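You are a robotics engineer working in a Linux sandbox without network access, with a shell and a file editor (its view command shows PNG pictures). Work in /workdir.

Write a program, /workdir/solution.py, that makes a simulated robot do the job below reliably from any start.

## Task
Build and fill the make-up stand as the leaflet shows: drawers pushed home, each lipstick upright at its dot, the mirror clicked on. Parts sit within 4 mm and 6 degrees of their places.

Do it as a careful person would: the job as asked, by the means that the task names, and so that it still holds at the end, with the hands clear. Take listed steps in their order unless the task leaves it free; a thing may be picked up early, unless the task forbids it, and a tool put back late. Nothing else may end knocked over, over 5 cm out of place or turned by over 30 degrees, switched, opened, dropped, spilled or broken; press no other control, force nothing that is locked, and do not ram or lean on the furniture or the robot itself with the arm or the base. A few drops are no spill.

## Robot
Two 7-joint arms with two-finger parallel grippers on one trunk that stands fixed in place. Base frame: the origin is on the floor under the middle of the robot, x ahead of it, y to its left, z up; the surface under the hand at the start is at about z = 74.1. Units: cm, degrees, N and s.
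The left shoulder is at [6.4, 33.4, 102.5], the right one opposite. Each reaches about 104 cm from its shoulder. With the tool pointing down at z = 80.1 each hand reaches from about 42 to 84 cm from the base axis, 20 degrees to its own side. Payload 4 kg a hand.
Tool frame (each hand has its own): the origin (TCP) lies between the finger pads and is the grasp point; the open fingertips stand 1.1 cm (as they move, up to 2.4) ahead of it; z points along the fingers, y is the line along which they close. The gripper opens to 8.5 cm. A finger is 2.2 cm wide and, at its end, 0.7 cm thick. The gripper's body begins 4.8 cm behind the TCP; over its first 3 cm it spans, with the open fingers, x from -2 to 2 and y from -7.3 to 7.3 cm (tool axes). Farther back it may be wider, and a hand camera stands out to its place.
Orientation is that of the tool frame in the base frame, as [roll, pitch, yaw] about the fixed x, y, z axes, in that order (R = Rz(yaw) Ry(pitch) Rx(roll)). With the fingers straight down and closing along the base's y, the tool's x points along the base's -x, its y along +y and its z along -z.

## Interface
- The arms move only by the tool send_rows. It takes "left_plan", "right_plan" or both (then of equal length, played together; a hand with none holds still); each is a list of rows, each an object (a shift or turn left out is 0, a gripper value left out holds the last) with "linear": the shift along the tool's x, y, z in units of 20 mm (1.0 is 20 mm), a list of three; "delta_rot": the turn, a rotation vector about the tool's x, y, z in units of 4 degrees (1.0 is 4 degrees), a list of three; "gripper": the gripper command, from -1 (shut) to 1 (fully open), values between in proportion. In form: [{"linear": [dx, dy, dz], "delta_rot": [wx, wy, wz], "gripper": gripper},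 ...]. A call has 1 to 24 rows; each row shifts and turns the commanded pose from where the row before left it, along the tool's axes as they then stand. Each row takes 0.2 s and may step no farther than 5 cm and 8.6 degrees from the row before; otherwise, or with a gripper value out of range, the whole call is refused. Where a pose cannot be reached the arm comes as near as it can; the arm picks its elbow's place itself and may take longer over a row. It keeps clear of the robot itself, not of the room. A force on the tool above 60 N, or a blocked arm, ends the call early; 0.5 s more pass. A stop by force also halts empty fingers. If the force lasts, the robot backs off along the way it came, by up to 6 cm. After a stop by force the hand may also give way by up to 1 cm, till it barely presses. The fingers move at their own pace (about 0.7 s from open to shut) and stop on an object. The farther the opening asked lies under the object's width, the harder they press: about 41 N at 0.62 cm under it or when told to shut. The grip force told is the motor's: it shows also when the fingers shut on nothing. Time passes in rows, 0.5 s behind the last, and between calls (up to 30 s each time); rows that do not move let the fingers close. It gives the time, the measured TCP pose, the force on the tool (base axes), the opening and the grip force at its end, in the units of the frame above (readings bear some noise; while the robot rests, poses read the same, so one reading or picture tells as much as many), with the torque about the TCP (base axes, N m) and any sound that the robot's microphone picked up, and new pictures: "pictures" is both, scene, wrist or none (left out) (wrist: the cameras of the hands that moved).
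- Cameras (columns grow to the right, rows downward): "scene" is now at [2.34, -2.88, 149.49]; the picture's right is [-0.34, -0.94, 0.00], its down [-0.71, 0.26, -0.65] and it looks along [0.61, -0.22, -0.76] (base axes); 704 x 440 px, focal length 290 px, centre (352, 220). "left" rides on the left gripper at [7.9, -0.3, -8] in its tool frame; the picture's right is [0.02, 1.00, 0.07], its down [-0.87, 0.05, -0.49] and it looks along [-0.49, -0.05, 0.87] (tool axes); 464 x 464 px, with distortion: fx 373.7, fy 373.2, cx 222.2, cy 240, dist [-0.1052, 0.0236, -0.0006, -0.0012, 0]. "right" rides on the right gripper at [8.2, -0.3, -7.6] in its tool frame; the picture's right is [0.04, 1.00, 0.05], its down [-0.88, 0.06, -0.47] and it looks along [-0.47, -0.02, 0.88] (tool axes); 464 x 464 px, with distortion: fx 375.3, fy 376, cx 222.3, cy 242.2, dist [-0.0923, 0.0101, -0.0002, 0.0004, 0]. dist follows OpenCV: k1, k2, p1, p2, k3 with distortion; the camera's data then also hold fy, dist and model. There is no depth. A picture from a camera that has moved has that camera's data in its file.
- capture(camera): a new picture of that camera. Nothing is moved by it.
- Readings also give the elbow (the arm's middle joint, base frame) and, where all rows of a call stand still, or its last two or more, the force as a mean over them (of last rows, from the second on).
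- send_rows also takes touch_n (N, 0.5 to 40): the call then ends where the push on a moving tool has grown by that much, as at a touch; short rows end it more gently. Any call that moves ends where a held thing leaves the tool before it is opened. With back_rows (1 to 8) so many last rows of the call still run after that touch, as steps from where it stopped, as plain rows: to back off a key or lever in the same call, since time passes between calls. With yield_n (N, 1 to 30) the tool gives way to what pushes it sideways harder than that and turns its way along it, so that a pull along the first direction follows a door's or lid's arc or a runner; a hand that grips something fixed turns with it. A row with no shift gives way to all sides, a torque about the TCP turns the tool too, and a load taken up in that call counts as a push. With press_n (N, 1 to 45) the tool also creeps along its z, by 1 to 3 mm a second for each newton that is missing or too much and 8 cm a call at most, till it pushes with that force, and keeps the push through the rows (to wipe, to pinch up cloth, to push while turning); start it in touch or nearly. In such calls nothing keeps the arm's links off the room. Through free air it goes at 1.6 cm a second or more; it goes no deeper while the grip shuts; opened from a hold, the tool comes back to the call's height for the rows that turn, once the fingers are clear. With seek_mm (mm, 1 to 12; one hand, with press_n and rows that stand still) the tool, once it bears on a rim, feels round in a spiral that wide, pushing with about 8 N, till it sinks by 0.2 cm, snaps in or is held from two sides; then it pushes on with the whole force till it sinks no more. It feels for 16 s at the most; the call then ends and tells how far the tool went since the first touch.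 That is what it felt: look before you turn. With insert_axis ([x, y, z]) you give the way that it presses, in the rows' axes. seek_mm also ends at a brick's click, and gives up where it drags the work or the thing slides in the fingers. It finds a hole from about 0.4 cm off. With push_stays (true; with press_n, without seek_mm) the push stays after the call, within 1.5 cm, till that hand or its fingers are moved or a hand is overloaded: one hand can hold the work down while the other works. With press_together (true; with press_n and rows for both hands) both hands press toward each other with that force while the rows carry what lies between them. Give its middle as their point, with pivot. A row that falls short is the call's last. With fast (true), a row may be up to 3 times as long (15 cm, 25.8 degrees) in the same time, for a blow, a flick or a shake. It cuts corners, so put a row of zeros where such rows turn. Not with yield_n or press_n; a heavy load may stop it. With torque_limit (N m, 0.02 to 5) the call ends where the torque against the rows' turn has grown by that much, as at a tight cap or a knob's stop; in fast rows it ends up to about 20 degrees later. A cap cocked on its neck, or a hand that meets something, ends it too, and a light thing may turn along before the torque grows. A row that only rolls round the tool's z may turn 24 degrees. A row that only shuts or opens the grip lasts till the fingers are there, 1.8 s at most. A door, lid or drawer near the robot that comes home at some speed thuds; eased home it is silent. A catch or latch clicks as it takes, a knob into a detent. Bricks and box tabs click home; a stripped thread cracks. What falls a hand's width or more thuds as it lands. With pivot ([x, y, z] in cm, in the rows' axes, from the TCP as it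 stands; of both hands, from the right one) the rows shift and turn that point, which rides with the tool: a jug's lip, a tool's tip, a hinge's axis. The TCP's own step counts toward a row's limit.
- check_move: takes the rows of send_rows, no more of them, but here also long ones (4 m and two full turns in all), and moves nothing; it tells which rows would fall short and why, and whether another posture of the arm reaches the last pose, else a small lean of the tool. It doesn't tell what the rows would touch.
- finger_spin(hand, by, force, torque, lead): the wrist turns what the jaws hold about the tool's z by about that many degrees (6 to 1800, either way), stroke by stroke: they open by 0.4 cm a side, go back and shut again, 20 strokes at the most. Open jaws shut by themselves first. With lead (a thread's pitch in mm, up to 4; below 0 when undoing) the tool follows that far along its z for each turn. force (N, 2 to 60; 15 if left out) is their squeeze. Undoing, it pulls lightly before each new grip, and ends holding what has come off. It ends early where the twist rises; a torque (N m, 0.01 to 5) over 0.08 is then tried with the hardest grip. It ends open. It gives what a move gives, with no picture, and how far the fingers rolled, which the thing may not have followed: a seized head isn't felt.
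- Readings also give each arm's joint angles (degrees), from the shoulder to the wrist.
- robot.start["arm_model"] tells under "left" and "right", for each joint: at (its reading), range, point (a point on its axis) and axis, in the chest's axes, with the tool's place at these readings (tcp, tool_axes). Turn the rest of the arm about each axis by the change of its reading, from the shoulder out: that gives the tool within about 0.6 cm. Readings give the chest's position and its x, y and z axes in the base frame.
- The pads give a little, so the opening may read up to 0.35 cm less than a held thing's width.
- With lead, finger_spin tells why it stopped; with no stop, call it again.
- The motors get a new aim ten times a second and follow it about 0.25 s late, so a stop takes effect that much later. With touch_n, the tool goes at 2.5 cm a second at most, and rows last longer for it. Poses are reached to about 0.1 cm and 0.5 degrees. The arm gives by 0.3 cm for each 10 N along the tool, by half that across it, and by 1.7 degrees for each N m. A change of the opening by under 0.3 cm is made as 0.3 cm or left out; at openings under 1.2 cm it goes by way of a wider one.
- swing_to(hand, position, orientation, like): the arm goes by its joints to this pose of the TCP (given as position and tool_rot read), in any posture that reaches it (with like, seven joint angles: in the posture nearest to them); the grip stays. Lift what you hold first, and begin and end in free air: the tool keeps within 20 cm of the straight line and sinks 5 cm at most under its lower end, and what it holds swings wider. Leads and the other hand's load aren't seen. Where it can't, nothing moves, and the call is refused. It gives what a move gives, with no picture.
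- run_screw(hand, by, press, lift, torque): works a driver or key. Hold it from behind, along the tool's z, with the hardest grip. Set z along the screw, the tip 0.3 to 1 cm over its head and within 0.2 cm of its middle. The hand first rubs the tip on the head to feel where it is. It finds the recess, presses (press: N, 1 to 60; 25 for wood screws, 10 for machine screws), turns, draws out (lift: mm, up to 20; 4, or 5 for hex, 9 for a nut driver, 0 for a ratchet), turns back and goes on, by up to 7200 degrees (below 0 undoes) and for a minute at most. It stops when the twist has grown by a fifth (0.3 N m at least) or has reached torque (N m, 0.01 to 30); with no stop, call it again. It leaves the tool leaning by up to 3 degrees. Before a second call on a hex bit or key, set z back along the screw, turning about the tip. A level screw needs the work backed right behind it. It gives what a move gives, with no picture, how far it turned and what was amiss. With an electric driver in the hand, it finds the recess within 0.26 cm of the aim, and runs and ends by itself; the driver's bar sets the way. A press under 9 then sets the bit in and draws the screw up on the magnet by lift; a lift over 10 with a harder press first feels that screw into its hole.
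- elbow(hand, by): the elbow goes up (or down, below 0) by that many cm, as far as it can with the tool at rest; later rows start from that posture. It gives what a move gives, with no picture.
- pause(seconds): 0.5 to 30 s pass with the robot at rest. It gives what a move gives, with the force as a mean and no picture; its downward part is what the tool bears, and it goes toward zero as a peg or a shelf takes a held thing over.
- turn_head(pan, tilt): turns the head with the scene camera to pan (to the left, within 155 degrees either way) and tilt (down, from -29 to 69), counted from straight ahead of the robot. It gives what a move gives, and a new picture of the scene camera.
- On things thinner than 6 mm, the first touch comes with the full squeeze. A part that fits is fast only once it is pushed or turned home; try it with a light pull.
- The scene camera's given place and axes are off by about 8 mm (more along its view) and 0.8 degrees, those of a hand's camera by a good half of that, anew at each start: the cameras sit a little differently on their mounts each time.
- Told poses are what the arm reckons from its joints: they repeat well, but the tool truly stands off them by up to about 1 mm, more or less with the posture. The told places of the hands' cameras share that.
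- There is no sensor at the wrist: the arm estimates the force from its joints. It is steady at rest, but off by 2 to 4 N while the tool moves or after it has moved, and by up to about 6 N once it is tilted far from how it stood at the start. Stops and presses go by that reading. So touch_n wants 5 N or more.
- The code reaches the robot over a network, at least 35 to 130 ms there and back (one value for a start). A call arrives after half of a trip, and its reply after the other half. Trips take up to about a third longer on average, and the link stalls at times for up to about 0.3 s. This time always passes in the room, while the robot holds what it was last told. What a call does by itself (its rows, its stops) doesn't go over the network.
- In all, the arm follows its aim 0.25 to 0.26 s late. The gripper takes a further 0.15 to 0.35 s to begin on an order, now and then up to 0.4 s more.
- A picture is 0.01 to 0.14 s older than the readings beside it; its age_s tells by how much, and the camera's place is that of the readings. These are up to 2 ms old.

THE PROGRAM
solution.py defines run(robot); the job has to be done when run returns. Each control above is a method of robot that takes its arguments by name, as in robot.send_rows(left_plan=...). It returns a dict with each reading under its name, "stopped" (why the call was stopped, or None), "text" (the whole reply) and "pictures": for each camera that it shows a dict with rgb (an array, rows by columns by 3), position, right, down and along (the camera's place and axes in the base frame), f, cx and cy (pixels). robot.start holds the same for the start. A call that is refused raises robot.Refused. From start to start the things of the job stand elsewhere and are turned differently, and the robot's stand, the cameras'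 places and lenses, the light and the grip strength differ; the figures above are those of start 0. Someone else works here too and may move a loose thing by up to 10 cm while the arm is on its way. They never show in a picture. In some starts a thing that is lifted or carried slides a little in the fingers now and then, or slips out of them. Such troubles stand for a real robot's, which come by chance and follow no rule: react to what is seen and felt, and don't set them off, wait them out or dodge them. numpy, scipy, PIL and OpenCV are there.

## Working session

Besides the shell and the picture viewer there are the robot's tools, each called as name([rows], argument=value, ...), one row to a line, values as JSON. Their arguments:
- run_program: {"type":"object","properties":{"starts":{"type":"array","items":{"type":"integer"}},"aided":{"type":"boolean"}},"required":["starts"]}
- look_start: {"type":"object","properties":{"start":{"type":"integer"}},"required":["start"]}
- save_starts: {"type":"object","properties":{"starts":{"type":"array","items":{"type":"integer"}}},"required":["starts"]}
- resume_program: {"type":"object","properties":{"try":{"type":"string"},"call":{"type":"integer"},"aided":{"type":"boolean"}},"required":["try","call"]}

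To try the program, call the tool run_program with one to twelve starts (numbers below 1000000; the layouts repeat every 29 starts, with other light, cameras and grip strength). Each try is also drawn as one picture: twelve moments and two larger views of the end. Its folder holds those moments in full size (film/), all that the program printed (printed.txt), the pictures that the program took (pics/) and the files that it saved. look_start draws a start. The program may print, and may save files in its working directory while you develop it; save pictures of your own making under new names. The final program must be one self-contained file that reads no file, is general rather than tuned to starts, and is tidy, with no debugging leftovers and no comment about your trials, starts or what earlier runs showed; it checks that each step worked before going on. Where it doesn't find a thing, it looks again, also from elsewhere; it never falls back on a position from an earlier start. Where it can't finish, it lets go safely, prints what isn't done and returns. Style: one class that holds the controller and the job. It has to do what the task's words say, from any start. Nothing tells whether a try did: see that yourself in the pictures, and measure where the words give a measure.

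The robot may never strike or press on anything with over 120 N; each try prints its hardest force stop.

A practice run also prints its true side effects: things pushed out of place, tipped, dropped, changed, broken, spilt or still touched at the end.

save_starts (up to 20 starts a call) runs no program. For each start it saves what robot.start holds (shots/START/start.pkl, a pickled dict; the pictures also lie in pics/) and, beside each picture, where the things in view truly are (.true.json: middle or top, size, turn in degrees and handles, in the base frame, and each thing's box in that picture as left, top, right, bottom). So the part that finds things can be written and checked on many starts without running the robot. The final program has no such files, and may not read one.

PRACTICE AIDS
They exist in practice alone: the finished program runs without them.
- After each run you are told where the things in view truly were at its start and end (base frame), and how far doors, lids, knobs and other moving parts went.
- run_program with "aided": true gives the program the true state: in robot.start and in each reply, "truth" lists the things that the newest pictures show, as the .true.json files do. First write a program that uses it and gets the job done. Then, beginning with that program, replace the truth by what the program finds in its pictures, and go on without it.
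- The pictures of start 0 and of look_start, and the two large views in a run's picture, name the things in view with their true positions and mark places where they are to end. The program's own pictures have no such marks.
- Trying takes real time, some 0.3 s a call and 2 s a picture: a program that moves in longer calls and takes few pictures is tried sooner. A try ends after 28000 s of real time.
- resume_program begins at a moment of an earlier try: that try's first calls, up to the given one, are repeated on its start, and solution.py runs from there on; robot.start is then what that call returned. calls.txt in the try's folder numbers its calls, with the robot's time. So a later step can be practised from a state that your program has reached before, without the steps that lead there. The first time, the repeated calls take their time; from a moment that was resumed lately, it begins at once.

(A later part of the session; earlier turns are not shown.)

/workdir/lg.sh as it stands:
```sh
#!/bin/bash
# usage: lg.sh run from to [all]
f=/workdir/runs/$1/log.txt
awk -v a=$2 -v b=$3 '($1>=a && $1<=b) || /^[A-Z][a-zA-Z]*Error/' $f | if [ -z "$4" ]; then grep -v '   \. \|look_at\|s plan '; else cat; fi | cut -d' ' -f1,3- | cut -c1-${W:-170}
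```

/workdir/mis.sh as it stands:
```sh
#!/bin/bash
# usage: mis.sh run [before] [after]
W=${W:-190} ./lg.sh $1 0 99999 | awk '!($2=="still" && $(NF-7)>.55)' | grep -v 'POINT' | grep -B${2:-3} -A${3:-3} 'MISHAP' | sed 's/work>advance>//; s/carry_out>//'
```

run_program(starts=[17,19,20,21,22,23,25,27])

```text
start 17: the program ran to its end; ended at 1092 s after 672 calls; force stops 0; side effects: none; picture: runs/037_start17/film.png
truly, at the start (base frame, cm): make-up stand base middle [64.3, -4.4, 75.3], turned -26.0 degrees; upright panel middle [77.5, 39.1, 78.5], turned 79.0 degrees; upright panel middle [75.8, 34.3, 78.5], turned 79.0 degrees; upright panel middle [75.1, 30.6, 78.5], turned 79.0 degrees; white back panel middle [77.3, 41.7, 78.1], turned 169.0 degrees; pink drawer middle [65.8, 19.3, 77.2], turned -108.0 degrees; pink drawer middle [80.7, 16.2, 77.2], turned -92.0 degrees; top deck middle [73.7, -38.3, 76.4], turned -87.0 degrees; ruby lipstick middle [63.9, -30.4, 78.0], turned -10.0 degrees; rose lipstick middle [58.1, -23.4, 78.0], turned 120.0 degrees; coral lipstick middle [54.1, -43.4, 78.0], turned -61.0 degrees; plum lipstick middle [54.6, -20.8, 78.0], turned -63.0 degrees; cocoa lipstick middle [71.2, -55.3, 78.0], turned 14.0 degrees; onyx lipstick middle [56.8, -48.1, 78.0], turned -124.0 degrees; black powder brush middle [43.0, -30.1, 81.3], turned -95.0 degrees; teal shadow brush middle [43.8, -34.3, 80.6], turned -109.0 degrees
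truly, at the end (base frame, cm): make-up stand base middle [55.8, -4.2, 75.3], turned -70.0 degrees; upright panel middle [59.6, -14.6, 78.7], turned 110.0 degrees; upright panel middle [52.1, 6.2, 78.7], turned -71.0 degrees; upright panel middle [55.9, -4.2, 78.7], turned 111.0 degrees; white back panel middle [61.6, -2.1, 78.2], turned 110.0 degrees; pink drawer middle [57.0, -9.6, 78.5], turned -70.0 degrees; pink drawer middle [53.3, 0.8, 78.5], turned -70.0 degrees; top deck middle [56.2, -4.1, 83.1], turned -70.0 degrees; ruby lipstick middle [53.1, 3.8, 86.0], turned -50.0 degrees; rose lipstick middle [54.2, 0.7, 86.0], turned 138.0 degrees; coral lipstick middle [55.3, -2.6, 86.0], turned -11.0 degrees; plum lipstick middle [56.5, -5.7, 86.0], turned -13.0 degrees; cocoa lipstick middle [57.6, -8.9, 86.0], turned 79.0 degrees; onyx lipstick middle [58.8, -12.0, 86.0], turned -89.0 degrees; black powder brush middle [57.3, 6.3, 88.5], turned -72.0 degrees; teal shadow brush middle [62.2, -7.5, 87.8], turned -59.0 degrees
Mishap: stopped in row 4 (left hand): the held thing left the tool.
The stand is built and filled.
calls 672 real 1200

start 19: the program ran to its end; ended at 1232 s after 710 calls; force stops 0; side effects: none; picture: runs/037_start19/film.png
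truly, at the start (base frame, cm): make-up stand base middle [64.2, -19.6, 74.5], turned -103.0 degrees; upright panel middle [72.7, 22.2, 77.7], turned 52.0 degrees; upright panel middle [70.2, 21.0, 77.7], turned 52.0 degrees; upright panel middle [67.9, 18.0, 77.7], turned 52.0 degrees; white back panel middle [75.0, 27.0, 77.3], turned 142.0 degrees; pink drawer middle [56.8, 7.7, 76.4], turned -19.0 degrees; pink drawer middle [74.7, 1.5, 76.4], turned -106.0 degrees; top deck middle [88.0, -40.4, 75.6], turned -159.0 degrees; ruby lipstick middle [50.5, -69.9, 77.3], turned 50.0 degrees; rose lipstick middle [41.2, -55.8, 77.3], turned -19.0 degrees; coral lipstick middle [52.2, -23.1, 77.3], turned 127.0 degrees; plum lipstick middle [61.8, -41.8, 77.3], turned 28.0 degrees; cocoa lipstick middle [67.0, -42.2, 77.3], turned -169.0 degrees; onyx lipstick middle [54.0, -50.4, 77.3], turned -25.0 degrees; black powder brush middle [46.5, -27.4, 80.6], turned 113.0 degrees; teal shadow brush middle [44.6, -31.3, 79.8], turned -27.0 degrees
truly, at the end (base frame, cm): make-up stand base middle [64.3, -17.1, 74.5], turned -117.0 degrees; upright panel middle [64.3, -17.1, 77.9], turned 64.0 degrees; upright panel middle [59.3, -27.1, 77.9], turned 64.0 degrees; upright panel middle [69.4, -7.0, 77.9], turned 63.0 degrees; pink drawer middle [66.2, -11.7, 77.8], turned -117.0 degrees; pink drawer middle [61.1, -21.8, 77.8], turned -117.0 degrees; top deck middle [64.6, -17.2, 82.5], turned -117.0 degrees; ruby lipstick middle [68.2, -9.5, 85.4], turned 128.0 degrees; rose lipstick middle [66.6, -12.5, 85.4], turned 30.0 degrees; coral lipstick middle [65.1, -15.6, 85.4], turned -154.0 degrees; plum lipstick middle [63.6, -18.6, 85.4], turned 49.0 degrees; cocoa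 lipstick middle [62.0, -21.7, 85.4], turned -136.0 degrees; onyx lipstick middle [60.5, -24.8, 85.4], turned 10.0 degrees; black powder brush middle [73.0, -10.8, 87.9], turned 129.0 degrees; teal shadow brush middle [66.3, -24.1, 87.2], turned -68.0 degrees; teal shadow brush middle [71.1, -14.5, 87.2], turned 167.0 degrees
The stand is built and filled.
calls 710 real 1276

start 20: the program ran to its end; ended at 1084 s after 681 calls; force stops 0; side effects: none; picture: runs/037_start20/film.png
truly, at the start (base frame, cm): make-up stand base middle [56.9, 1.9, 75.2], turned -152.0 degrees; upright panel middle [53.9, 44.8, 78.4], turned 119.0 degrees; upright panel middle [55.8, 41.6, 78.4], turned 119.0 degrees; upright panel middle [57.6, 38.3, 78.4], turned 119.0 degrees; white back panel middle [52.1, 48.1, 78.0], turned 29.0 degrees; pink drawer middle [46.4, 18.9, 77.2], turned -123.0 degrees; pink drawer middle [63.4, 22.3, 77.2], turned 95.0 degrees; top deck middle [82.2, -13.0, 76.3], turned 17.0 degrees; ruby lipstick middle [59.8, -13.9, 78.0], turned -53.0 degrees; rose lipstick middle [58.6, -19.8, 78.0], turned -61.0 degrees; coral lipstick middle [68.4, -51.2, 78.0], turned -146.0 degrees; plum lipstick middle [56.9, -34.7, 78.0], turned -58.0 degrees; cocoa lipstick middle [56.0, -12.4, 78.0], turned 167.0 degrees; onyx lipstick middle [74.7, -31.0, 78.0], turned -76.0 degrees; black powder brush middle [46.4, -17.4, 81.2], turned 127.0 degrees; teal shadow brush middle [50.8, -35.6, 80.5], turned -90.0 degrees
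truly, at the end (base frame, cm): make-up stand base middle [56.9, 1.9, 75.2], turned -152.0 degrees; upright panel middle [47.2, -3.4, 78.6], turned 29.0 degrees; upright panel middle [57.0, 1.8, 78.6], turned 28.0 degrees; upright panel middle [66.8, 7.0, 78.6], turned 28.0 degrees; white back panel middle [59.8, -3.5, 78.2], turned -152.0 degrees; pink drawer middle [51.8, -0.1, 78.5], turned -152.0 degrees; pink drawer middle [61.5, 5.1, 78.5], turned -152.0 degrees; top deck middle [57.2, 1.4, 83.1], turned -152.0 degrees; ruby lipstick middle [64.5, 5.7, 85.9], turned -55.0 degrees; rose lipstick middle [61.5, 4.0, 85.9], turned -92.0 degrees; coral lipstick middle [58.6, 2.4, 85.9], turned -89.0 degrees; plum lipstick middle [55.6, 0.8, 85.9], turned -44.0 degrees; cocoa lipstick middle [52.5, -0.7, 85.9], turned -120.0 degrees; onyx lipstick middle [49.7, -2.3, 85.9], turned -47.0 degrees; black powder brush middle [67.6, 1.8, 88.5], turned 35.0 degrees; teal shadow brush middle [54.6, -5.0, 87.7], turned -2.0 degrees
Mishap: the plum lipstick is not where it was.
The stand is built and filled.
calls 681 real 1176

start 21: the program ran to its end; ended at 1040 s after 632 calls; force stops 0; side effects: none; picture: runs/037_start21/film.png
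truly, at the start (base frame, cm): make-up stand base middle [68.8, 8.9, 75.5], turned 15.0 degrees; upright panel middle [61.4, 47.0, 78.8], turned 93.0 degrees; upright panel middle [60.4, 41.5, 78.8], turned 93.0 degrees; upright panel middle [62.7, 39.3, 78.8], turned 93.0 degrees; white back panel middle [61.3, 50.9, 78.4], turned -177.0 degrees; pink drawer middle [50.3, 26.8, 77.5], turned 4.0 degrees; pink drawer middle [70.5, 25.2, 77.5], turned -78.0 degrees; top deck middle [95.2, -8.3, 76.6], turned 98.0 degrees; ruby lipstick middle [73.1, -16.4, 78.3], turned 141.0 degrees; rose lipstick middle [81.2, -24.2, 78.3], turned -144.0 degrees; coral lipstick middle [85.0, -27.5, 78.3], turned 164.0 degrees; plum lipstick middle [82.2, -38.5, 78.3], turned 6.0 degrees; cocoa lipstick middle [68.1, -15.6, 78.3], turned -55.0 degrees; onyx lipstick middle [64.5, -11.9, 78.3], turned -85.0 degrees; black powder brush middle [60.1, -15.9, 81.7], turned -160.0 degrees; teal shadow brush middle [60.5, -20.2, 80.9], turned -64.0 degrees
truly, at the end (base frame, cm): make-up stand base middle [57.3, 6.2, 75.5], turned -57.0 degrees; upright panel middle [51.2, 15.9, 79.0], turned -58.0 degrees; upright panel middle [57.4, 6.3, 79.0], turned -57.0 degrees; upright panel middle [63.6, -3.4, 79.0], turned -57.0 degrees; white back panel middle [62.7, 9.6, 78.5], turned 123.0 degrees; pink drawer middle [59.9, 0.9, 78.8], turned -57.0 degrees; pink drawer middle [53.6, 10.6, 78.8], turned -57.0 degrees; top deck middle [57.7, 6.5, 83.6], turned -57.0 degrees; ruby lipstick middle [52.7, 13.7, 86.6], turned 159.0 degrees; rose lipstick middle [54.6, 10.7, 86.6], turned -66.0 degrees; coral lipstick middle [56.5, 7.8, 86.6], turned 121.0 degrees; plum lipstick middle [58.4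, 4.9, 86.6], turned -6.0 degrees; cocoa lipstick middle [60.3, 1.9, 86.6], turned -82.0 degrees; onyx lipstick middle [62.2, -1.1, 86.6], turned -36.0 degrees; black powder brush middle [56.4, 17.1, 89.2], turned -112.0 degrees; teal shadow brush middle [58.7, 13.5, 88.4], turned -76.0 degrees
The stand is built and filled.
calls 632 real 1137

start 22: the program ran to its end; ended at 1263 s after 836 calls; force stops 0; side effects: none; picture: runs/037_start22/film.png
truly, at the start (base frame, cm): make-up stand base middle [57.9, -9.9, 74.2], turned -30.0 degrees; upright panel middle [66.7, 33.9, 77.5], turned 81.0 degrees; upright panel middle [66.5, 27.9, 77.5], turned 82.0 degrees; upright panel middle [65.9, 24.0, 77.5], turned 82.0 degrees; white back panel middle [66.6, 36.0, 77.1], turned 171.0 degrees; pink drawer middle [58.8, 8.3, 76.2], turned -88.0 degrees; pink drawer middle [74.0, 7.2, 76.2], turned 170.0 degrees; top deck middle [71.6, -38.0, 75.3], turned 159.0 degrees; ruby lipstick middle [52.2, -41.9, 77.1], turned 173.0 degrees; rose lipstick middle [52.9, -24.6, 77.1], turned -117.0 degrees; coral lipstick middle [54.0, -33.5, 77.1], turned -134.0 degrees; plum lipstick middle [49.9, -50.1, 77.1], turned -165.0 degrees; cocoa lipstick middle [49.9, -27.9, 77.1], turned -44.0 degrees; onyx lipstick middle [70.9, -53.7, 77.1], turned 174.0 degrees; black powder brush middle [42.1, -31.1, 80.5], turned 49.0 degrees; teal shadow brush middle [42.4, -35.5, 79.7], turned -105.0 degrees
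truly, at the end (base frame, cm): make-up stand base middle [54.7, -3.7, 74.2], turned -111.0 degrees; upright panel middle [55.8, -1.5, 75.3], turned -131.0 degrees; upright panel middle [58.9, 7.2, 77.8], turned -112.0 degrees; upright panel middle [50.5, -14.6, 77.8], turned 69.0 degrees; white back panel middle [60.8, -6.1, 77.3], turned 69.0 degrees; pink drawer middle [68.0, -26.0, 76.2], turned -111.0 degrees; pink drawer middle [74.0, 7.2, 76.2], turned 170.0 degrees; top deck middle [55.0, -3.8, 82.5], turned -111.0 degrees; ruby lipstick middle [52.2, -41.9, 77.1], turned 173.0 degrees; rose lipstick middle [52.9, -24.6, 77.1], turned -117.0 degrees; coral lipstick middle [54.0, -33.5, 77.1], turned -134.0 degrees; plum lipstick middle [49.9, -50.1, 77.1], turned -165.0 degrees; cocoa lipstick middle [49.9, -27.9, 77.1], turned -44.0 degrees; onyx lipstick middle [70.9, -53.7, 77.1], turned 174.0 degrees; black powder brush middle [42.1, -31.1, 80.5], turned 49.0 degrees; teal shadow brush middle [42.4, -35.5, 79.7], turned -105.0 degrees
Mishap: the fingers met something on their way to the upright.
Mishap: the back panel does not go in.
Mishap: the back panel does not go in.
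Mishap: the back panel does not go in.
Mishap: the drawer does not go in.
Mishap: the drawer does not go in.
Mishap: the drawer does not go in.
Mishap: the drawer does not go in.
Not done: drawer, 13 more.
calls 836 real 1600

start 23: the program ran to its end; ended at 1123 s after 656 calls; force stops 0; side effects: none; picture: runs/037_start23/film.png
truly, at the start (base frame, cm): make-up stand base middle [70.6, -3.5, 74.0], turned 88.0 degrees; upright panel middle [75.2, 38.7, 77.1], turned 84.0 degrees; upright panel middle [74.8, 35.0, 77.1], turned 84.0 degrees; upright panel middle [74.4, 31.3, 77.1], turned 84.0 degrees; white back panel middle [74.9, 41.0, 76.7], turned 174.0 degrees; pink drawer middle [57.8, 17.4, 75.9], turned -106.0 degrees; pink drawer middle [78.8, 17.6, 75.9], turned -102.0 degrees; top deck middle [82.9, -34.1, 75.0], turned -82.0 degrees; ruby lipstick middle [66.8, -30.1, 76.7], turned -83.0 degrees; rose lipstick middle [57.2, -14.2, 76.7], turned 103.0 degrees; coral lipstick middle [70.1, -34.6, 76.7], turned 67.0 degrees; plum lipstick middle [53.9, -19.5, 76.7], turned -173.0 degrees; cocoa lipstick middle [61.2, -43.6, 76.7], turned -30.0 degrees; onyx lipstick middle [63.7, -57.9, 76.7], turned -138.0 degrees; black powder brush middle [53.9, -24.0, 79.9], turned -60.0 degrees; teal shadow brush middle [53.9, -28.2, 79.2], turned 35.0 degrees
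truly, at the end (base frame, cm): make-up stand base middle [59.0, 2.3, 74.0], turned -107.0 degrees; upright panel middle [62.3, 12.7, 77.3], turned 73.0 degrees; upright panel middle [55.9, -8.2, 77.3], turned -107.0 degrees; upright panel middle [59.1, 2.2, 77.3], turned 73.0 degrees; pink drawer middle [56.6, -2.8, 77.2], turned -107.0 degrees; pink drawer middle [59.8, 7.7, 77.2], turned -107.0 degrees; top deck middle [59.4, 2.1, 81.7], turned -107.0 degrees; ruby lipstick middle [61.6, 10.2, 84.5], turned -40.0 degrees; rose lipstick middle [60.6, 7.0, 84.5], turned 129.0 degrees; coral lipstick middle [59.6, 3.8, 84.5], turned 109.0 degrees; plum lipstick middle [58.6, 0.7, 84.5], turned 170.0 degrees; cocoa lipstick middle [57.7, -2.6, 84.5], turned 72.0 degrees; onyx lipstick middle [56.7, -5.8, 84.5], turned -81.0 degrees; black powder brush middle [60.9, -8.1, 87.1], turned 103.0 degrees; teal shadow brush middle [65.2, 5.8, 86.3], turned -28.0 degrees; teal shadow brush middle [62.1, -4.2, 86.3], turned -166.0 degrees
The stand is built and filled.
calls 656 real 1281

start 25: the program ran to its end; ended at 1040 s after 634 calls; force stops 0; side effects: none; picture: runs/037_start25/film.png
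truly, at the start (base frame, cm): make-up stand base middle [60.7, 18.6, 74.9], turned 139.0 degrees; upright panel middle [64.2, 63.2, 78.1], turned 118.0 degrees; upright panel middle [66.0, 59.8, 78.1], turned 117.0 degrees; upright panel middle [67.8, 56.4, 78.1], turned 118.0 degrees; white back panel middle [62.5, 66.7, 77.8], turned -153.0 degrees; pink drawer middle [45.9, 40.0, 76.9], turned -70.0 degrees; pink drawer middle [61.5, 41.5, 76.9], turned -83.0 degrees; top deck middle [92.6, -7.3, 76.0], turned 119.0 degrees; ruby lipstick middle [68.2, -3.8, 77.7], turned -74.0 degrees; rose lipstick middle [72.4, -16.4, 77.7], turned -98.0 degrees; coral lipstick middle [70.2, 2.5, 77.7], turned -107.0 degrees; plum lipstick middle [63.0, -7.2, 77.7], turned -96.0 degrees; cocoa lipstick middle [74.8, -10.7, 77.7], turned -54.0 degrees; onyx lipstick middle [74.3, -0.6, 77.7], turned 71.0 degrees; black powder brush middle [54.7, -2.4, 81.1], turned -99.0 degrees; teal shadow brush middle [58.7, -21.3, 80.3], turned 166.0 degrees
truly, at the end (base frame, cm): make-up stand base middle [60.9, 18.4, 74.9], turned 139.0 degrees; upright panel middle [52.2, 25.7, 78.4], turned 140.0 degrees; upright panel middle [69.4, 10.9, 78.4], turned 139.0 degrees; upright panel middle [60.8, 18.3, 78.4], turned 140.0 degrees; white back panel middle [56.8, 13.6, 77.9], turned 139.0 degrees; pink drawer middle [65.7, 15.2, 78.2], turned 139.0 degrees; pink drawer middle [57.1, 22.7, 78.2], turned 139.0 degrees; top deck middle [60.5, 18.0, 82.9], turned 139.0 degrees; ruby lipstick middle [67.3, 12.5, 85.9], turned -71.0 degrees; rose lipstick middle [64.7, 14.8, 85.9], turned -96.0 degrees; coral lipstick middle [62.1, 17.1, 85.9], turned -88.0 degrees; plum lipstick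 middle [59.4, 19.3, 85.9], turned -138.0 degrees; cocoa lipstick middle [56.8, 21.6, 85.9], turned -66.0 degrees; onyx lipstick middle [54.2, 23.9, 85.9], turned 90.0 degrees; black powder brush middle [50.2, 20.8, 88.5], turned -49.0 degrees; teal shadow brush middle [53.4, 18.0, 87.7], turned -130.0 degrees
The stand is built and filled.
calls 634 real 1093

start 27: the program ran to its end; ended at 1072 s after 640 calls; force stops 0; side effects: none; picture: runs/037_start27/film.png
truly, at the start (base frame, cm): make-up stand base middle [70.6, 3.9, 73.7], turned 58.0 degrees; upright panel middle [66.4, 45.5, 76.9], turned 85.0 degrees; upright panel middle [66.1, 41.7, 76.9], turned 86.0 degrees; upright panel middle [65.7, 38.0, 76.9], turned 85.0 degrees; white back panel middle [66.7, 49.2, 76.5], turned 175.0 degrees; pink drawer middle [54.7, 25.4, 75.6], turned -82.0 degrees; pink drawer middle [71.6, 25.7, 75.6], turned -92.0 degrees; top deck middle [85.7, -23.0, 74.8], turned -70.0 degrees; ruby lipstick middle [71.5, -36.1, 76.4], turned -127.0 degrees; rose lipstick middle [63.5, -30.2, 76.4], turned 160.0 degrees; coral lipstick middle [62.6, -20.9, 76.4], turned -34.0 degrees; plum lipstick middle [66.9, -26.3, 76.4], turned -29.0 degrees; cocoa lipstick middle [63.7, -16.3, 76.4], turned -95.0 degrees; onyx lipstick middle [74.7, -27.8, 76.4], turned -49.0 degrees; black powder brush middle [51.7, -19.3, 79.7], turned -54.0 degrees; teal shadow brush middle [53.4, -23.2, 79.0], turned -65.0 degrees
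truly, at the end (base frame, cm): make-up stand base middle [52.6, 3.8, 73.7], turned -76.0 degrees; upright panel middle [52.8, 3.8, 77.1], turned -75.0 degrees; upright panel middle [55.5, -7.0, 77.1], turned -76.0 degrees; upright panel middle [50.0, 14.6, 77.1], turned -76.0 degrees; white back panel middle [58.7, 5.3, 76.6], turned 104.0 degrees; pink drawer middle [53.3, -1.8, 76.9], turned -75.0 degrees; pink drawer middle [50.6, 9.1, 76.9], turned -76.0 degrees; top deck middle [53.1, 3.9, 81.6], turned -76.0 degrees; ruby lipstick middle [50.8, 12.0, 84.4], turned -83.0 degrees; rose lipstick middle [51.6, 8.7, 84.4], turned -126.0 degrees; coral lipstick middle [52.5, 5.4, 84.4], turned -4.0 degrees; plum lipstick middle [53.3, 2.1, 84.4], turned 1.0 degrees; cocoa lipstick middle [54.1, -1.2, 84.4], turned -66.0 degrees; onyx lipstick middle [54.9, -4.5, 84.4], turned -4.0 degrees; black powder brush middle [55.2, 14.1, 87.0], turned -175.0 degrees; teal shadow brush middle [56.2, 10.1, 86.2], turned -38.0 degrees
The stand is built and filled.
calls 640 real 1178
```

```bash
cd /workdir; W=220 ./mis.sh 037_start22 22 14 | head -70
```

```text
66 measure upright 0.62 [-0.05 0.01 0.09 -0.2 0.27 -0.24] base 0.83 [0.05 0.01 0.01 -0.02 0 0.03] [0 0.04 -0.07 0.01 0.01 0.01]
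71 short upright 0.04
73 measure upright 0.68 [0.03 -0.02 -0.04 -0.16 -0.28 0.4] base 0.80 [0.01 0 0.02 -0.02 0 0.02] [0 0.05 -0.1 -0.03 0.01 -0.05]
77 measure upright 0.68 [0.02 0.01 -0.01 -0.07 0.39 -0.03] base 0.84 [0 0.01 -0.02 -0.01 0.01 -0.01] [0.01 0.03 -0.08 0.02 0.02 -0.01]
77 PLACED upright [-0.04 -0.03 -0.02 -0.04 0.18 0.52]
77 jobs [14, 14, 10, 24, 10, 30, 10, 30, 42, 30, 28, 28, 30, 42, 16, 16, 17, 17, 10, 12]
77 stand 762 stay 90.71 best 86.73 30.63 [57.95 -9.9 73.45 0 0 -30.1] [48.95 -3.9 73.45 0 0 -90.1]
77 ASIDE drawer [80 -22 73.45 0 0 -133]
83 measure drawer 0.86 [0 0 0 0.03 -0.02 0]
95 measure drawer 0.84 [-0.01 0 -0.02 -0.09 -0.17 0.02] [-0.04 -0.04 -0.11 0.09 -0.08 -0.01]
102 DRAG right 0 14 14
109 measure upright 0.73 [-0.1 0 -0.01 -0.12 -0.14 0.02]
120 measure upright 0.59 [0.01 -0.04 0.09 -0.51 -0.01 0.37] base 0.80 [-0.1 0.39 0.01 0 0.02 2.11] [0.03 -0.03 -0.12 0.04 0.07 -0.03]
122 CHOSEN upright left [0 0 5.2] 0 2.13 3.20 left [0 0 5.2] 0 1.14 3.20 meet None cost 3.27
127 measure upright 0.82 [0.02 -0.26 -0.02 -0.06 0.11 0.57]
141 measure upright 0.70 [0.03 -0.03 0.01 -0.06 -0.13 -0.18] base 0.84 [0.08 -0.02 0 0.01 0.04 -0.2] [0.04 0.01 -0.04 0.01 0.06 -0.02]
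145 short upright -0.01
147 measure upright 0.64 [0 -0.01 0 0.12 -0.04 0.09] base 0.78 [-0.01 0 -0.01 0 0 0.02] [0.05 0 -0.06 0.01 0.06 -0.01]
151 measure upright 0.74 [-0.01 -0.05 0.05 -0.37 -0.19 -0.06] base 0.85 [0 -0.02 0 -0.03 0.01 -0.02] [0.05 0 -0.05 0 0.07 0]
151 PLACED upright [-0.02 0.05 0 -0.04 0.29 0.24]
151 CHOSEN upright left [0 0 5.2] 0 12.75 1.10 left [0 0 5.2] 0 0.13 3.20 meet None cost 12.89
155 measure upright 0.82 [0.45 0.07 -0.02 -0.09 0.29 1.79]
161 MISHAP the fingers met something on their way to the upright fetch>grasp
195 measure base 0.78 [-0.02 0.08 -0.1 -0.03 0.1 0.08] [0.01 -0.04 0.03 0.11 -0.02 -0.04] [-0.01 0.01 -0.05 -0.04 0 -0.02] [0.01 -0.08 0.01 0.14 0.05 0.01]
195 CHOSEN upright left [0 0 7.7] 0 24.90 1.50 left [0 0 7.7] 0 16.42 3.20 meet None cost 41.32
199 measure upright 0.84 [0.01 -0.01 0.01 0.01 0.21 0.11]
212 measure upright 0.69 [-0.04 0.01 0.01 -0.02 0.39 -0.09] base 0.75 [0.06 -0.05 0.03 -0.08 0.06 -0.02] [0.01 0.01 -0.08 0.13 0.08 -0.01]
215 short upright 0.03
217 measure upright 0.66 [0.02 -0.03 0 -0.04 -0.12 -0.04] base 0.73 [0.01 0.02 0.01 0.06 0.01 -0.04] [0.01 0.01 -0.09 0.11 0.05 -0.04]
221 measure upright 0.71 [0 0.01 -0.03 -0.13 0.2 0.13] base 0.77 [-0.01 -0.03 0 -0.06 0.01 0.03] [0.03 0.01 -0.08 0.12 0.05 0]
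221 PLACED upright [-0.01 0.02 -0.01 0.11 0.01 -0.13]
221 CHOSEN back panel left [2.5 0 4.4] 0 1.15 3.00 left [2.5 0 4.4] 0 2.98 3.00 meet None cost 4.12
225 measure back panel 0.87 [-0.01 0 0 0 0.04 0]
225 CHOSEN back panel left [-2.5 0 4.4] 0 0.13 3.00 left [-2.5 0 4.4] 0 2.27 3.00 meet None cost 2.39
229 measure back panel 0.83 [-0.03 0 0 -0.01 0.04 0]
237 measure back panel 0.47 [-1.25 0.03 0.09 0.21 0.18 0] base 0.70 [-0.05 0.05 -0.04 -0.03 0.07 -0.1] [0.01 -0.02 -0.04 0.07 0.02 0.07]
239 measure back panel 0.47 [-1.56 0.03 0.09 0.22 0.41 0.01] base 0.72 [0.01 -0.01 -0.01 -0.01 0.03 0.01] [0 -0.04 -0.05 0.08 0.03 0.08]
241 measure back panel 0.50 [-1.2 0.03 0.12 0.29 0.49 0.04] base 0.68 [0 0.11 0 0.08 0.01 -0.1] [-0.03 -0.03 -0.02 0.01 -0.03 0.07]
243 measure back panel 0.50 [-1.16 0.03 0.1 0.25 0.1 0.02] base 0.68 [0 0.01 0 0.03 0.01 0.02] [-0.05 -0.03 -0.02 0.01 -0.03 0.06]
243 MISHAP the back panel does not go in insert
245 travel fault left 1.65 ease 9.97 [34 45 0 33 0 102 54] 5 19 [56.79 -1.12 82.5 179.9 -0.1 -87.7] [44 44 108 180 0 0]
269 measure base 0.74 [0.02 0.03 -0.01 -0.06 0.2 -0.07] [0.05 -0.04 0.07 -0.06 -0.02 0.06] [0.05 -0.04 0.08 -0.05 -0.02 0.05] [0.02 -0.03 -0.01 0.02 0.01 -0.02]
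269 travel fault left 1.43 ease 10.06 [34 45 0 33 0 102 54] 11 19 [44 44 108 180 0 0] [56.85 -1.04 82.44 -179.9 0 -87.7]
277 measure back panel 0.44 [0.25 0.07 -0.04 0.63 -0.26 -0.03] base 0.70 [0.06 -0.05 0.03 0.04 0.01 0.09] [-0.01 0.03 0.06 0 -0.02 0.02]
279 measure back panel 0.44 [0.25 0.08 -0.02 0.69 -0.25 -0.03] base 0.69 [-0.01 0.03 0.01 0.03 -0.03 0.03] [0.01 0.03 0.07 -0.03 0 0]
281 measure back panel 0.44 [0.26 0.08 -0.01 0.72 -0.25 -0.03] base 0.69 [0.02 0 0.01 0.03 -0.03 0.01] [0 0.03 0.07 -0.04 0 -0.01]
283 measure back panel 0.44 [0.26 0.08 0 0.7 -0.3 -0.03] base 0.68 [0 0 0.01 0.01 0 -0.02] [0.01 0.03 0.06 -0.05 0.01 0]
283 MISHAP the back panel does not go in insert
285 travel fault left 1.67 ease 10.06 [34 45 0 33 0 102 54] 5 19 [56.85 -1.04 82.44 -179.9 0 -87.7] [44 44 108 180 0 0]
309 measure base 0.74 [0.05 0.01 0.05 0.11 0.2 -0.04] [0.05 0.01 0.08 -0.04 -0.01 0.05] [0.05 0 0.08 -0.04 -0.01 0.06] [0.02 -0.01 0 -0.01 -0.03 -0.01]
313 measure upright 0.63 [0.03 0.02 -0.04 0.11 -0.22 0.2] [0.04 0 -0.01 0 0.06 0.01]
313 travel fault left 1.50 ease 10.02 [34 45 0 33 0 102 54] 11 19 [44 44 108 180 0 0] [56.86 -1.06 82.44 180 0 -87.7]
315 SWING right [18 24 67 84 -22 87 49]
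322 measure back panel 0.46 [0.26 0.09 0 0.76 -0.12 -0.02] base 0.69 [0 -0.05 0.04 0.03 0.03 0.09] [0.02 0.02 0.07 0 0 0.04]
324 measure back panel 0.47 [0.25 0.09 0.01 0.75 -0.21 -0.03] base 0.68 [0.01 0 0 0.04 -0.01 0.06] [0.01 0.03 0.07 0 0.01 0.02]
326 measure back panel 0.47 [0.25 0.09 0.01 0.77 -0.19 -0.02] base 0.69 [0 0 0 0.02 -0.01 -0.01] [0.01 0.02 0.06 -0.01 0.02 0.02]
328 measure back panel 0.47 [0.27 0.09 0.01 0.75 -0.24 -0.02] base 0.69 [0 0 0 0.03 -0.02 -0.01] [0 0.02 0.06 -0.01 0.02 0.02]
328 MISHAP the back panel does not go in insert
330 travel fault left 1.84 ease 10.02 [34 45 0 33 0 102 54] 5 19 [56.86 -1.06 82.44 180 0 -87.7] [44 44 108 180 0 0]
354 measure base 0.72 [0.08 -0.01 -0.05 -0.02 0.02 0.05] [0.07 -0.02 -0.01 -0.07 0.03 -0.02] [0.03 0 -0.03 0.14 -0.02 -0.03] [0.04 0 -0.04 0.14 -0.01 -0.03]
358 measure upright 0.63 [0.06 0.07 0.05 -0.13 0.08 -0.04] [-0.05 0.02 -0.03 -0.01 -0.08 -0.02]
366 measure back panel 0.29 [-0.01 0.03 -0.03 0.25 0.28 -0.01] [0.01 0 -0.02 0.01 0.03 0]
372 CHOSEN back panel left [2.5 0 4.4] 0 0.14 3.00 left [2.5 0 4.4] 0 2.56 3.00 meet None cost 2.70
376 measure back panel 0.82 [-0.01 0 0 0 0.02 0]
376 CHOSEN back panel left [2.5 0 4.4] 0 0.08 3.00 left [2.5 0 4.4] 0 2.52 3.00 meet None cost 2.61
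380 measure back panel 0.88 [0.02 0 0 0 -0.03 0]
380 CHOSEN back panel left [2.5 0 4.4] 0 0.15 3.00 left [2.5 0 4.4] 0 2.58 3.00 meet None cost 2.72
384 measure back panel 0.83 [0 0 -0.01 0.01 -0.01 0]
384 CHOSEN back panel left [2.5 0 4.4] 0 0.13 3.00 left [2.5 0 4.4] 0 2.55 3.00 meet None cost 2.68
388 measure back panel 0.81 [0.11 0 -0.01 0 0.07 0.01]
```

```bash
cd /workdir && grep -h "TANGLED\|SWING\|RAISE\|ELBOW\|CAUGHT" runs/037_*/log.txt | cut -c1-200; for r in runs/037_*; do echo $r $(grep -c "travel fault" $r/log.txt); grep FINAL $r/log.txt | cut -c1-330; done
```

```text
55 158s SWING right [24 18 60 87 -15 84 36]
153 328s ELBOW left [5 44 33 82 -43 48 -126] [-13 42 0 80 -12 40 -148]
566 1009s ELBOW left [18 69 -46 58 -9 55 89] [35 61 0 59 -56 68 111]
37 73s SWING left [30 17 62 88 -15 84 33]
47 91s ELBOW right [28 36 65 117 -73 69 -105] [-16 23 0 116 -52 39 -123]
219 417s ELBOW right [-4 65 -44 51 34 68 36] [10 59 0 53 -9 63 56]
250 472s ELBOW right [-21 44 -34 94 -7 33 67] [-1 39 0 94 -43 41 96]
269 501s ELBOW left [-6 60 -45 55 -17 66 63] [10 53 0 56 -55 78 80]
478 833s ELBOW left [70 28 41 123 -130 34 -124] [40 24 0 122 -154 22 -92]
38 87s ELBOW right [-11 36 -39 89 1 46 -39] [13 30 0 90 -29 50 -16]
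129 291s ELBOW left [22 63 -46 54 41 77 93] [38 55 0 56 0 69 114]
213 421s ELBOW right [69 53 34 73 -32 63 -4] [53 50 0 71 -1 58 -24]
275 544s ELBOW left [38 40 43 101 -51 52 -88] [11 35 0 100 -17 38 -116]
366 675s ELBOW right [53 51 44 61 -35 70 13] [34 47 0 59 1 64 -7]
559 957s ELBOW left [94 59 33 72 30 46 -98] [78 56 0 71 60 59 -114]
65 162s ELBOW left [11 53 -35 71 31 66 27] [28 48 0 72 0 60 47]
315 555s SWING right [18 24 67 84 -22 87 49]
473 873s ELBOW right [12 49 -38 75 30 66 125] [32 43 0 75 0 62 146]
521 947s CAUGHT [0.34 -11.9 0.16 -0.73 0.02 1.2]
532 971s CAUGHT [-0.04 -11.81 0.12 -0.63 -0.12 0.53]
544 997s CAUGHT [0.4 -11.82 0.1 -0.07 -0.12 1.02]
556 1026s CAUGHT [0.36 -11.92 0.11 -0.01 0.27 2.05]
586 1073s ELBOW left [48 64 -22 42 40 29 -22] [55 62 0 44 6 25 -6]
608 1120s CAUGHT [0.53 -11.92 0.09 -0.57 -0.12 2.04]
619 1148s CAUGHT [-0.24 -11.69 0.11 -0.14 0.18 -0.07]
628 1173s CAUGHT [0.28 -11.69 0.12 -0.42 -0.17 -0.01]
639 1200s CAUGHT [0.45 -11.88 0.13 -0.37 0.15 1.81]
686 1284s CAUGHT [0.47 -11.86 0.11 -0.46 0.03 1.86]
696 1310s CAUGHT [-0.23 -11.69 0.11 -0.49 -0.1 -0.09]
705 1332s CAUGHT [0.22 -11.69 0.14 -0.73 -0.09 -0.07]
716 1356s CAUGHT [0.47 -11.94 0.1 -0.26 -0.04 2.24]
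782 1480s CAUGHT [0.57 -11.87 0.18 -0.75 -0.04 1.86]
793 1508s CAUGHT [-0.19 -11.7 0.14 -0.36 0.02 0.19]
803 1533s CAUGHT [0.57 -11.86 0.14 -0.23 -0.01 1.89]
815 1561s CAUGHT [-0.2 -11.69 0.17 -0.62 -0.03 0.26]
57 154s ELBOW left [35 59 31 56 -26 61 -8] [23 57 0 55 4 58 -24]
87 204s ELBOW left [22 78 -42 45 -30 23 111] [35 72 0 46 -83 38 129]
117 279s ELBOW left [23 58 53 63 -49 69 32] [1 50 0 62 -1 57 6]
202 400s ELBOW right [-17 64 -40 54 42 48 -10] [-2 59 0 54 -7 43 15]
542 975s ELBOW left [17 65 -42 72 -12 23 72] [36 57 0 73 -71 41 107]
614 1218s ELBOW left [22 42 49 90 -46 64 -87] [-7 35 0 89 -11 51 -114]
169 323s ELBOW right [22 64 28 47 -45 48 38] [12 63 0 47 -12 42 24]
211 386s ELBOW left [-13 62 -32 54 31 70 27] [-1 58 0 55 1 66 42]
252 462s SWING right [33 19 68 89 -18 84 36]
263 482s ELBOW left [-12 64 -33 52 26 62 29] [-1 60 0 52 -7 60 45]
288 532s ELBOW right [2 54 -38 78 -16 22 71] [21 48 0 79 -67 36 105]
457 784s ELBOW right [51 44 56 88 -32 60 -36] [19 35 0 87 11 54 -70]
runs/037_start17 1
668 1195s FINAL upri 0.03 1 upri 0.06 0 upri 0.05 0 back 0.10 0 deck 0.05 0 draw 0.12 1 draw 0.11 0 rose 0.05 1 onyx 0.11 1 plum 0.08 1 ruby 0.06 1 cora 0.08 0 coco 0.05 1 shad 0.07 1 shad 0.12 1 powd 0.03 0 powd 0.03 1 post 0.06 1 mirr 0.06 1
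runs/037_start19 7
706 1271s FINAL upri 0.04 0 upri 0.04 0 upri 0.04 0 back 0.12 2 deck 0.08 0 draw 0.24 0 draw 0.15 1 rose 0.11 0 onyx 0.06 1 plum 0.10 1 cora 0.06 1 coco 0.03 0 ruby 0.06 1 shad 0.06 1 shad 0.08 0 powd 0.03 1 powd 0.04 0 post 0.11 1 mirr 0.09 1
runs/037_start20 4
676 1169s FINAL upri 0.07 0 upri 0.05 0 upri 0.01 1 back 0.07 0 deck 0.03 0 draw 0.08 1 draw 0.08 1 cora 0.02 1 onyx 0.08 0 rose 0.05 1 coco 0.08 0 ruby 0.04 0 plum 0.02 1 shad 0.09 0 shad 0.09 0 powd 0.08 0 powd 0.08 0 post 0.07 1 mirr 0.09 1
runs/037_start21 4
628 1133s FINAL upri 0.09 1 upri 0.04 0 upri 0.05 0 back 0.12 0 deck 0.07 0 draw 0.14 1 draw 0.13 1 coco 0.11 1 onyx 0.04 1 ruby 0.06 1 plum 0.09 1 rose 0.05 1 cora 0.02 0 shad 0.10 0 shad 0.10 1 powd 0.05 0 powd 0.08 0 post 0.17 1 mirr 0.16 1
runs/037_start22 6
runs/037_start23 0
652 1276s FINAL upri 0.04 2 upri 0.05 0 upri 0.09 0 back 0.12 1 deck 0.17 0 draw 0.18 1 draw 0.18 1 onyx 0.06 1 cora 0.06 1 ruby 0.05 1 coco 0.02 0 rose 0.08 1 plum 0.11 0 shad 0.10 0 shad 0.10 0 powd 0.06 0 powd 0.06 1 post 0.05 1 mirr 0.04 1
runs/037_start25 3
630 1088s FINAL upri 0.02 0 upri 0.02 0 upri 0.32 0 back 0.08 1 deck 0.13 1 draw 0.10 1 draw 0.23 1 cora 0.08 0 ruby 0.12 1 plum 0.04 0 onyx 0.05 1 coco 0.05 0 rose 0.06 1 shad 0.05 0 shad 0.09 0 powd 0.05 0 powd 0.05 0 post 0.11 1 mirr 0.10 1
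runs/037_start27 2
636 1173s FINAL upri 0.10 1 upri 0.03 0 upri 0.05 0 back 0.04 0 deck 0.25 0 draw 0.23 1 draw 0.14 0 ruby 0.03 0 plum 0.09 1 cora 0.04 1 coco 0.09 0 rose 0.10 0 onyx 0.06 1 shad 0.08 1 shad 0.13 1 powd 0.05 1 powd 0.07 0 post 0.05 1 mirr 0.06 1
```

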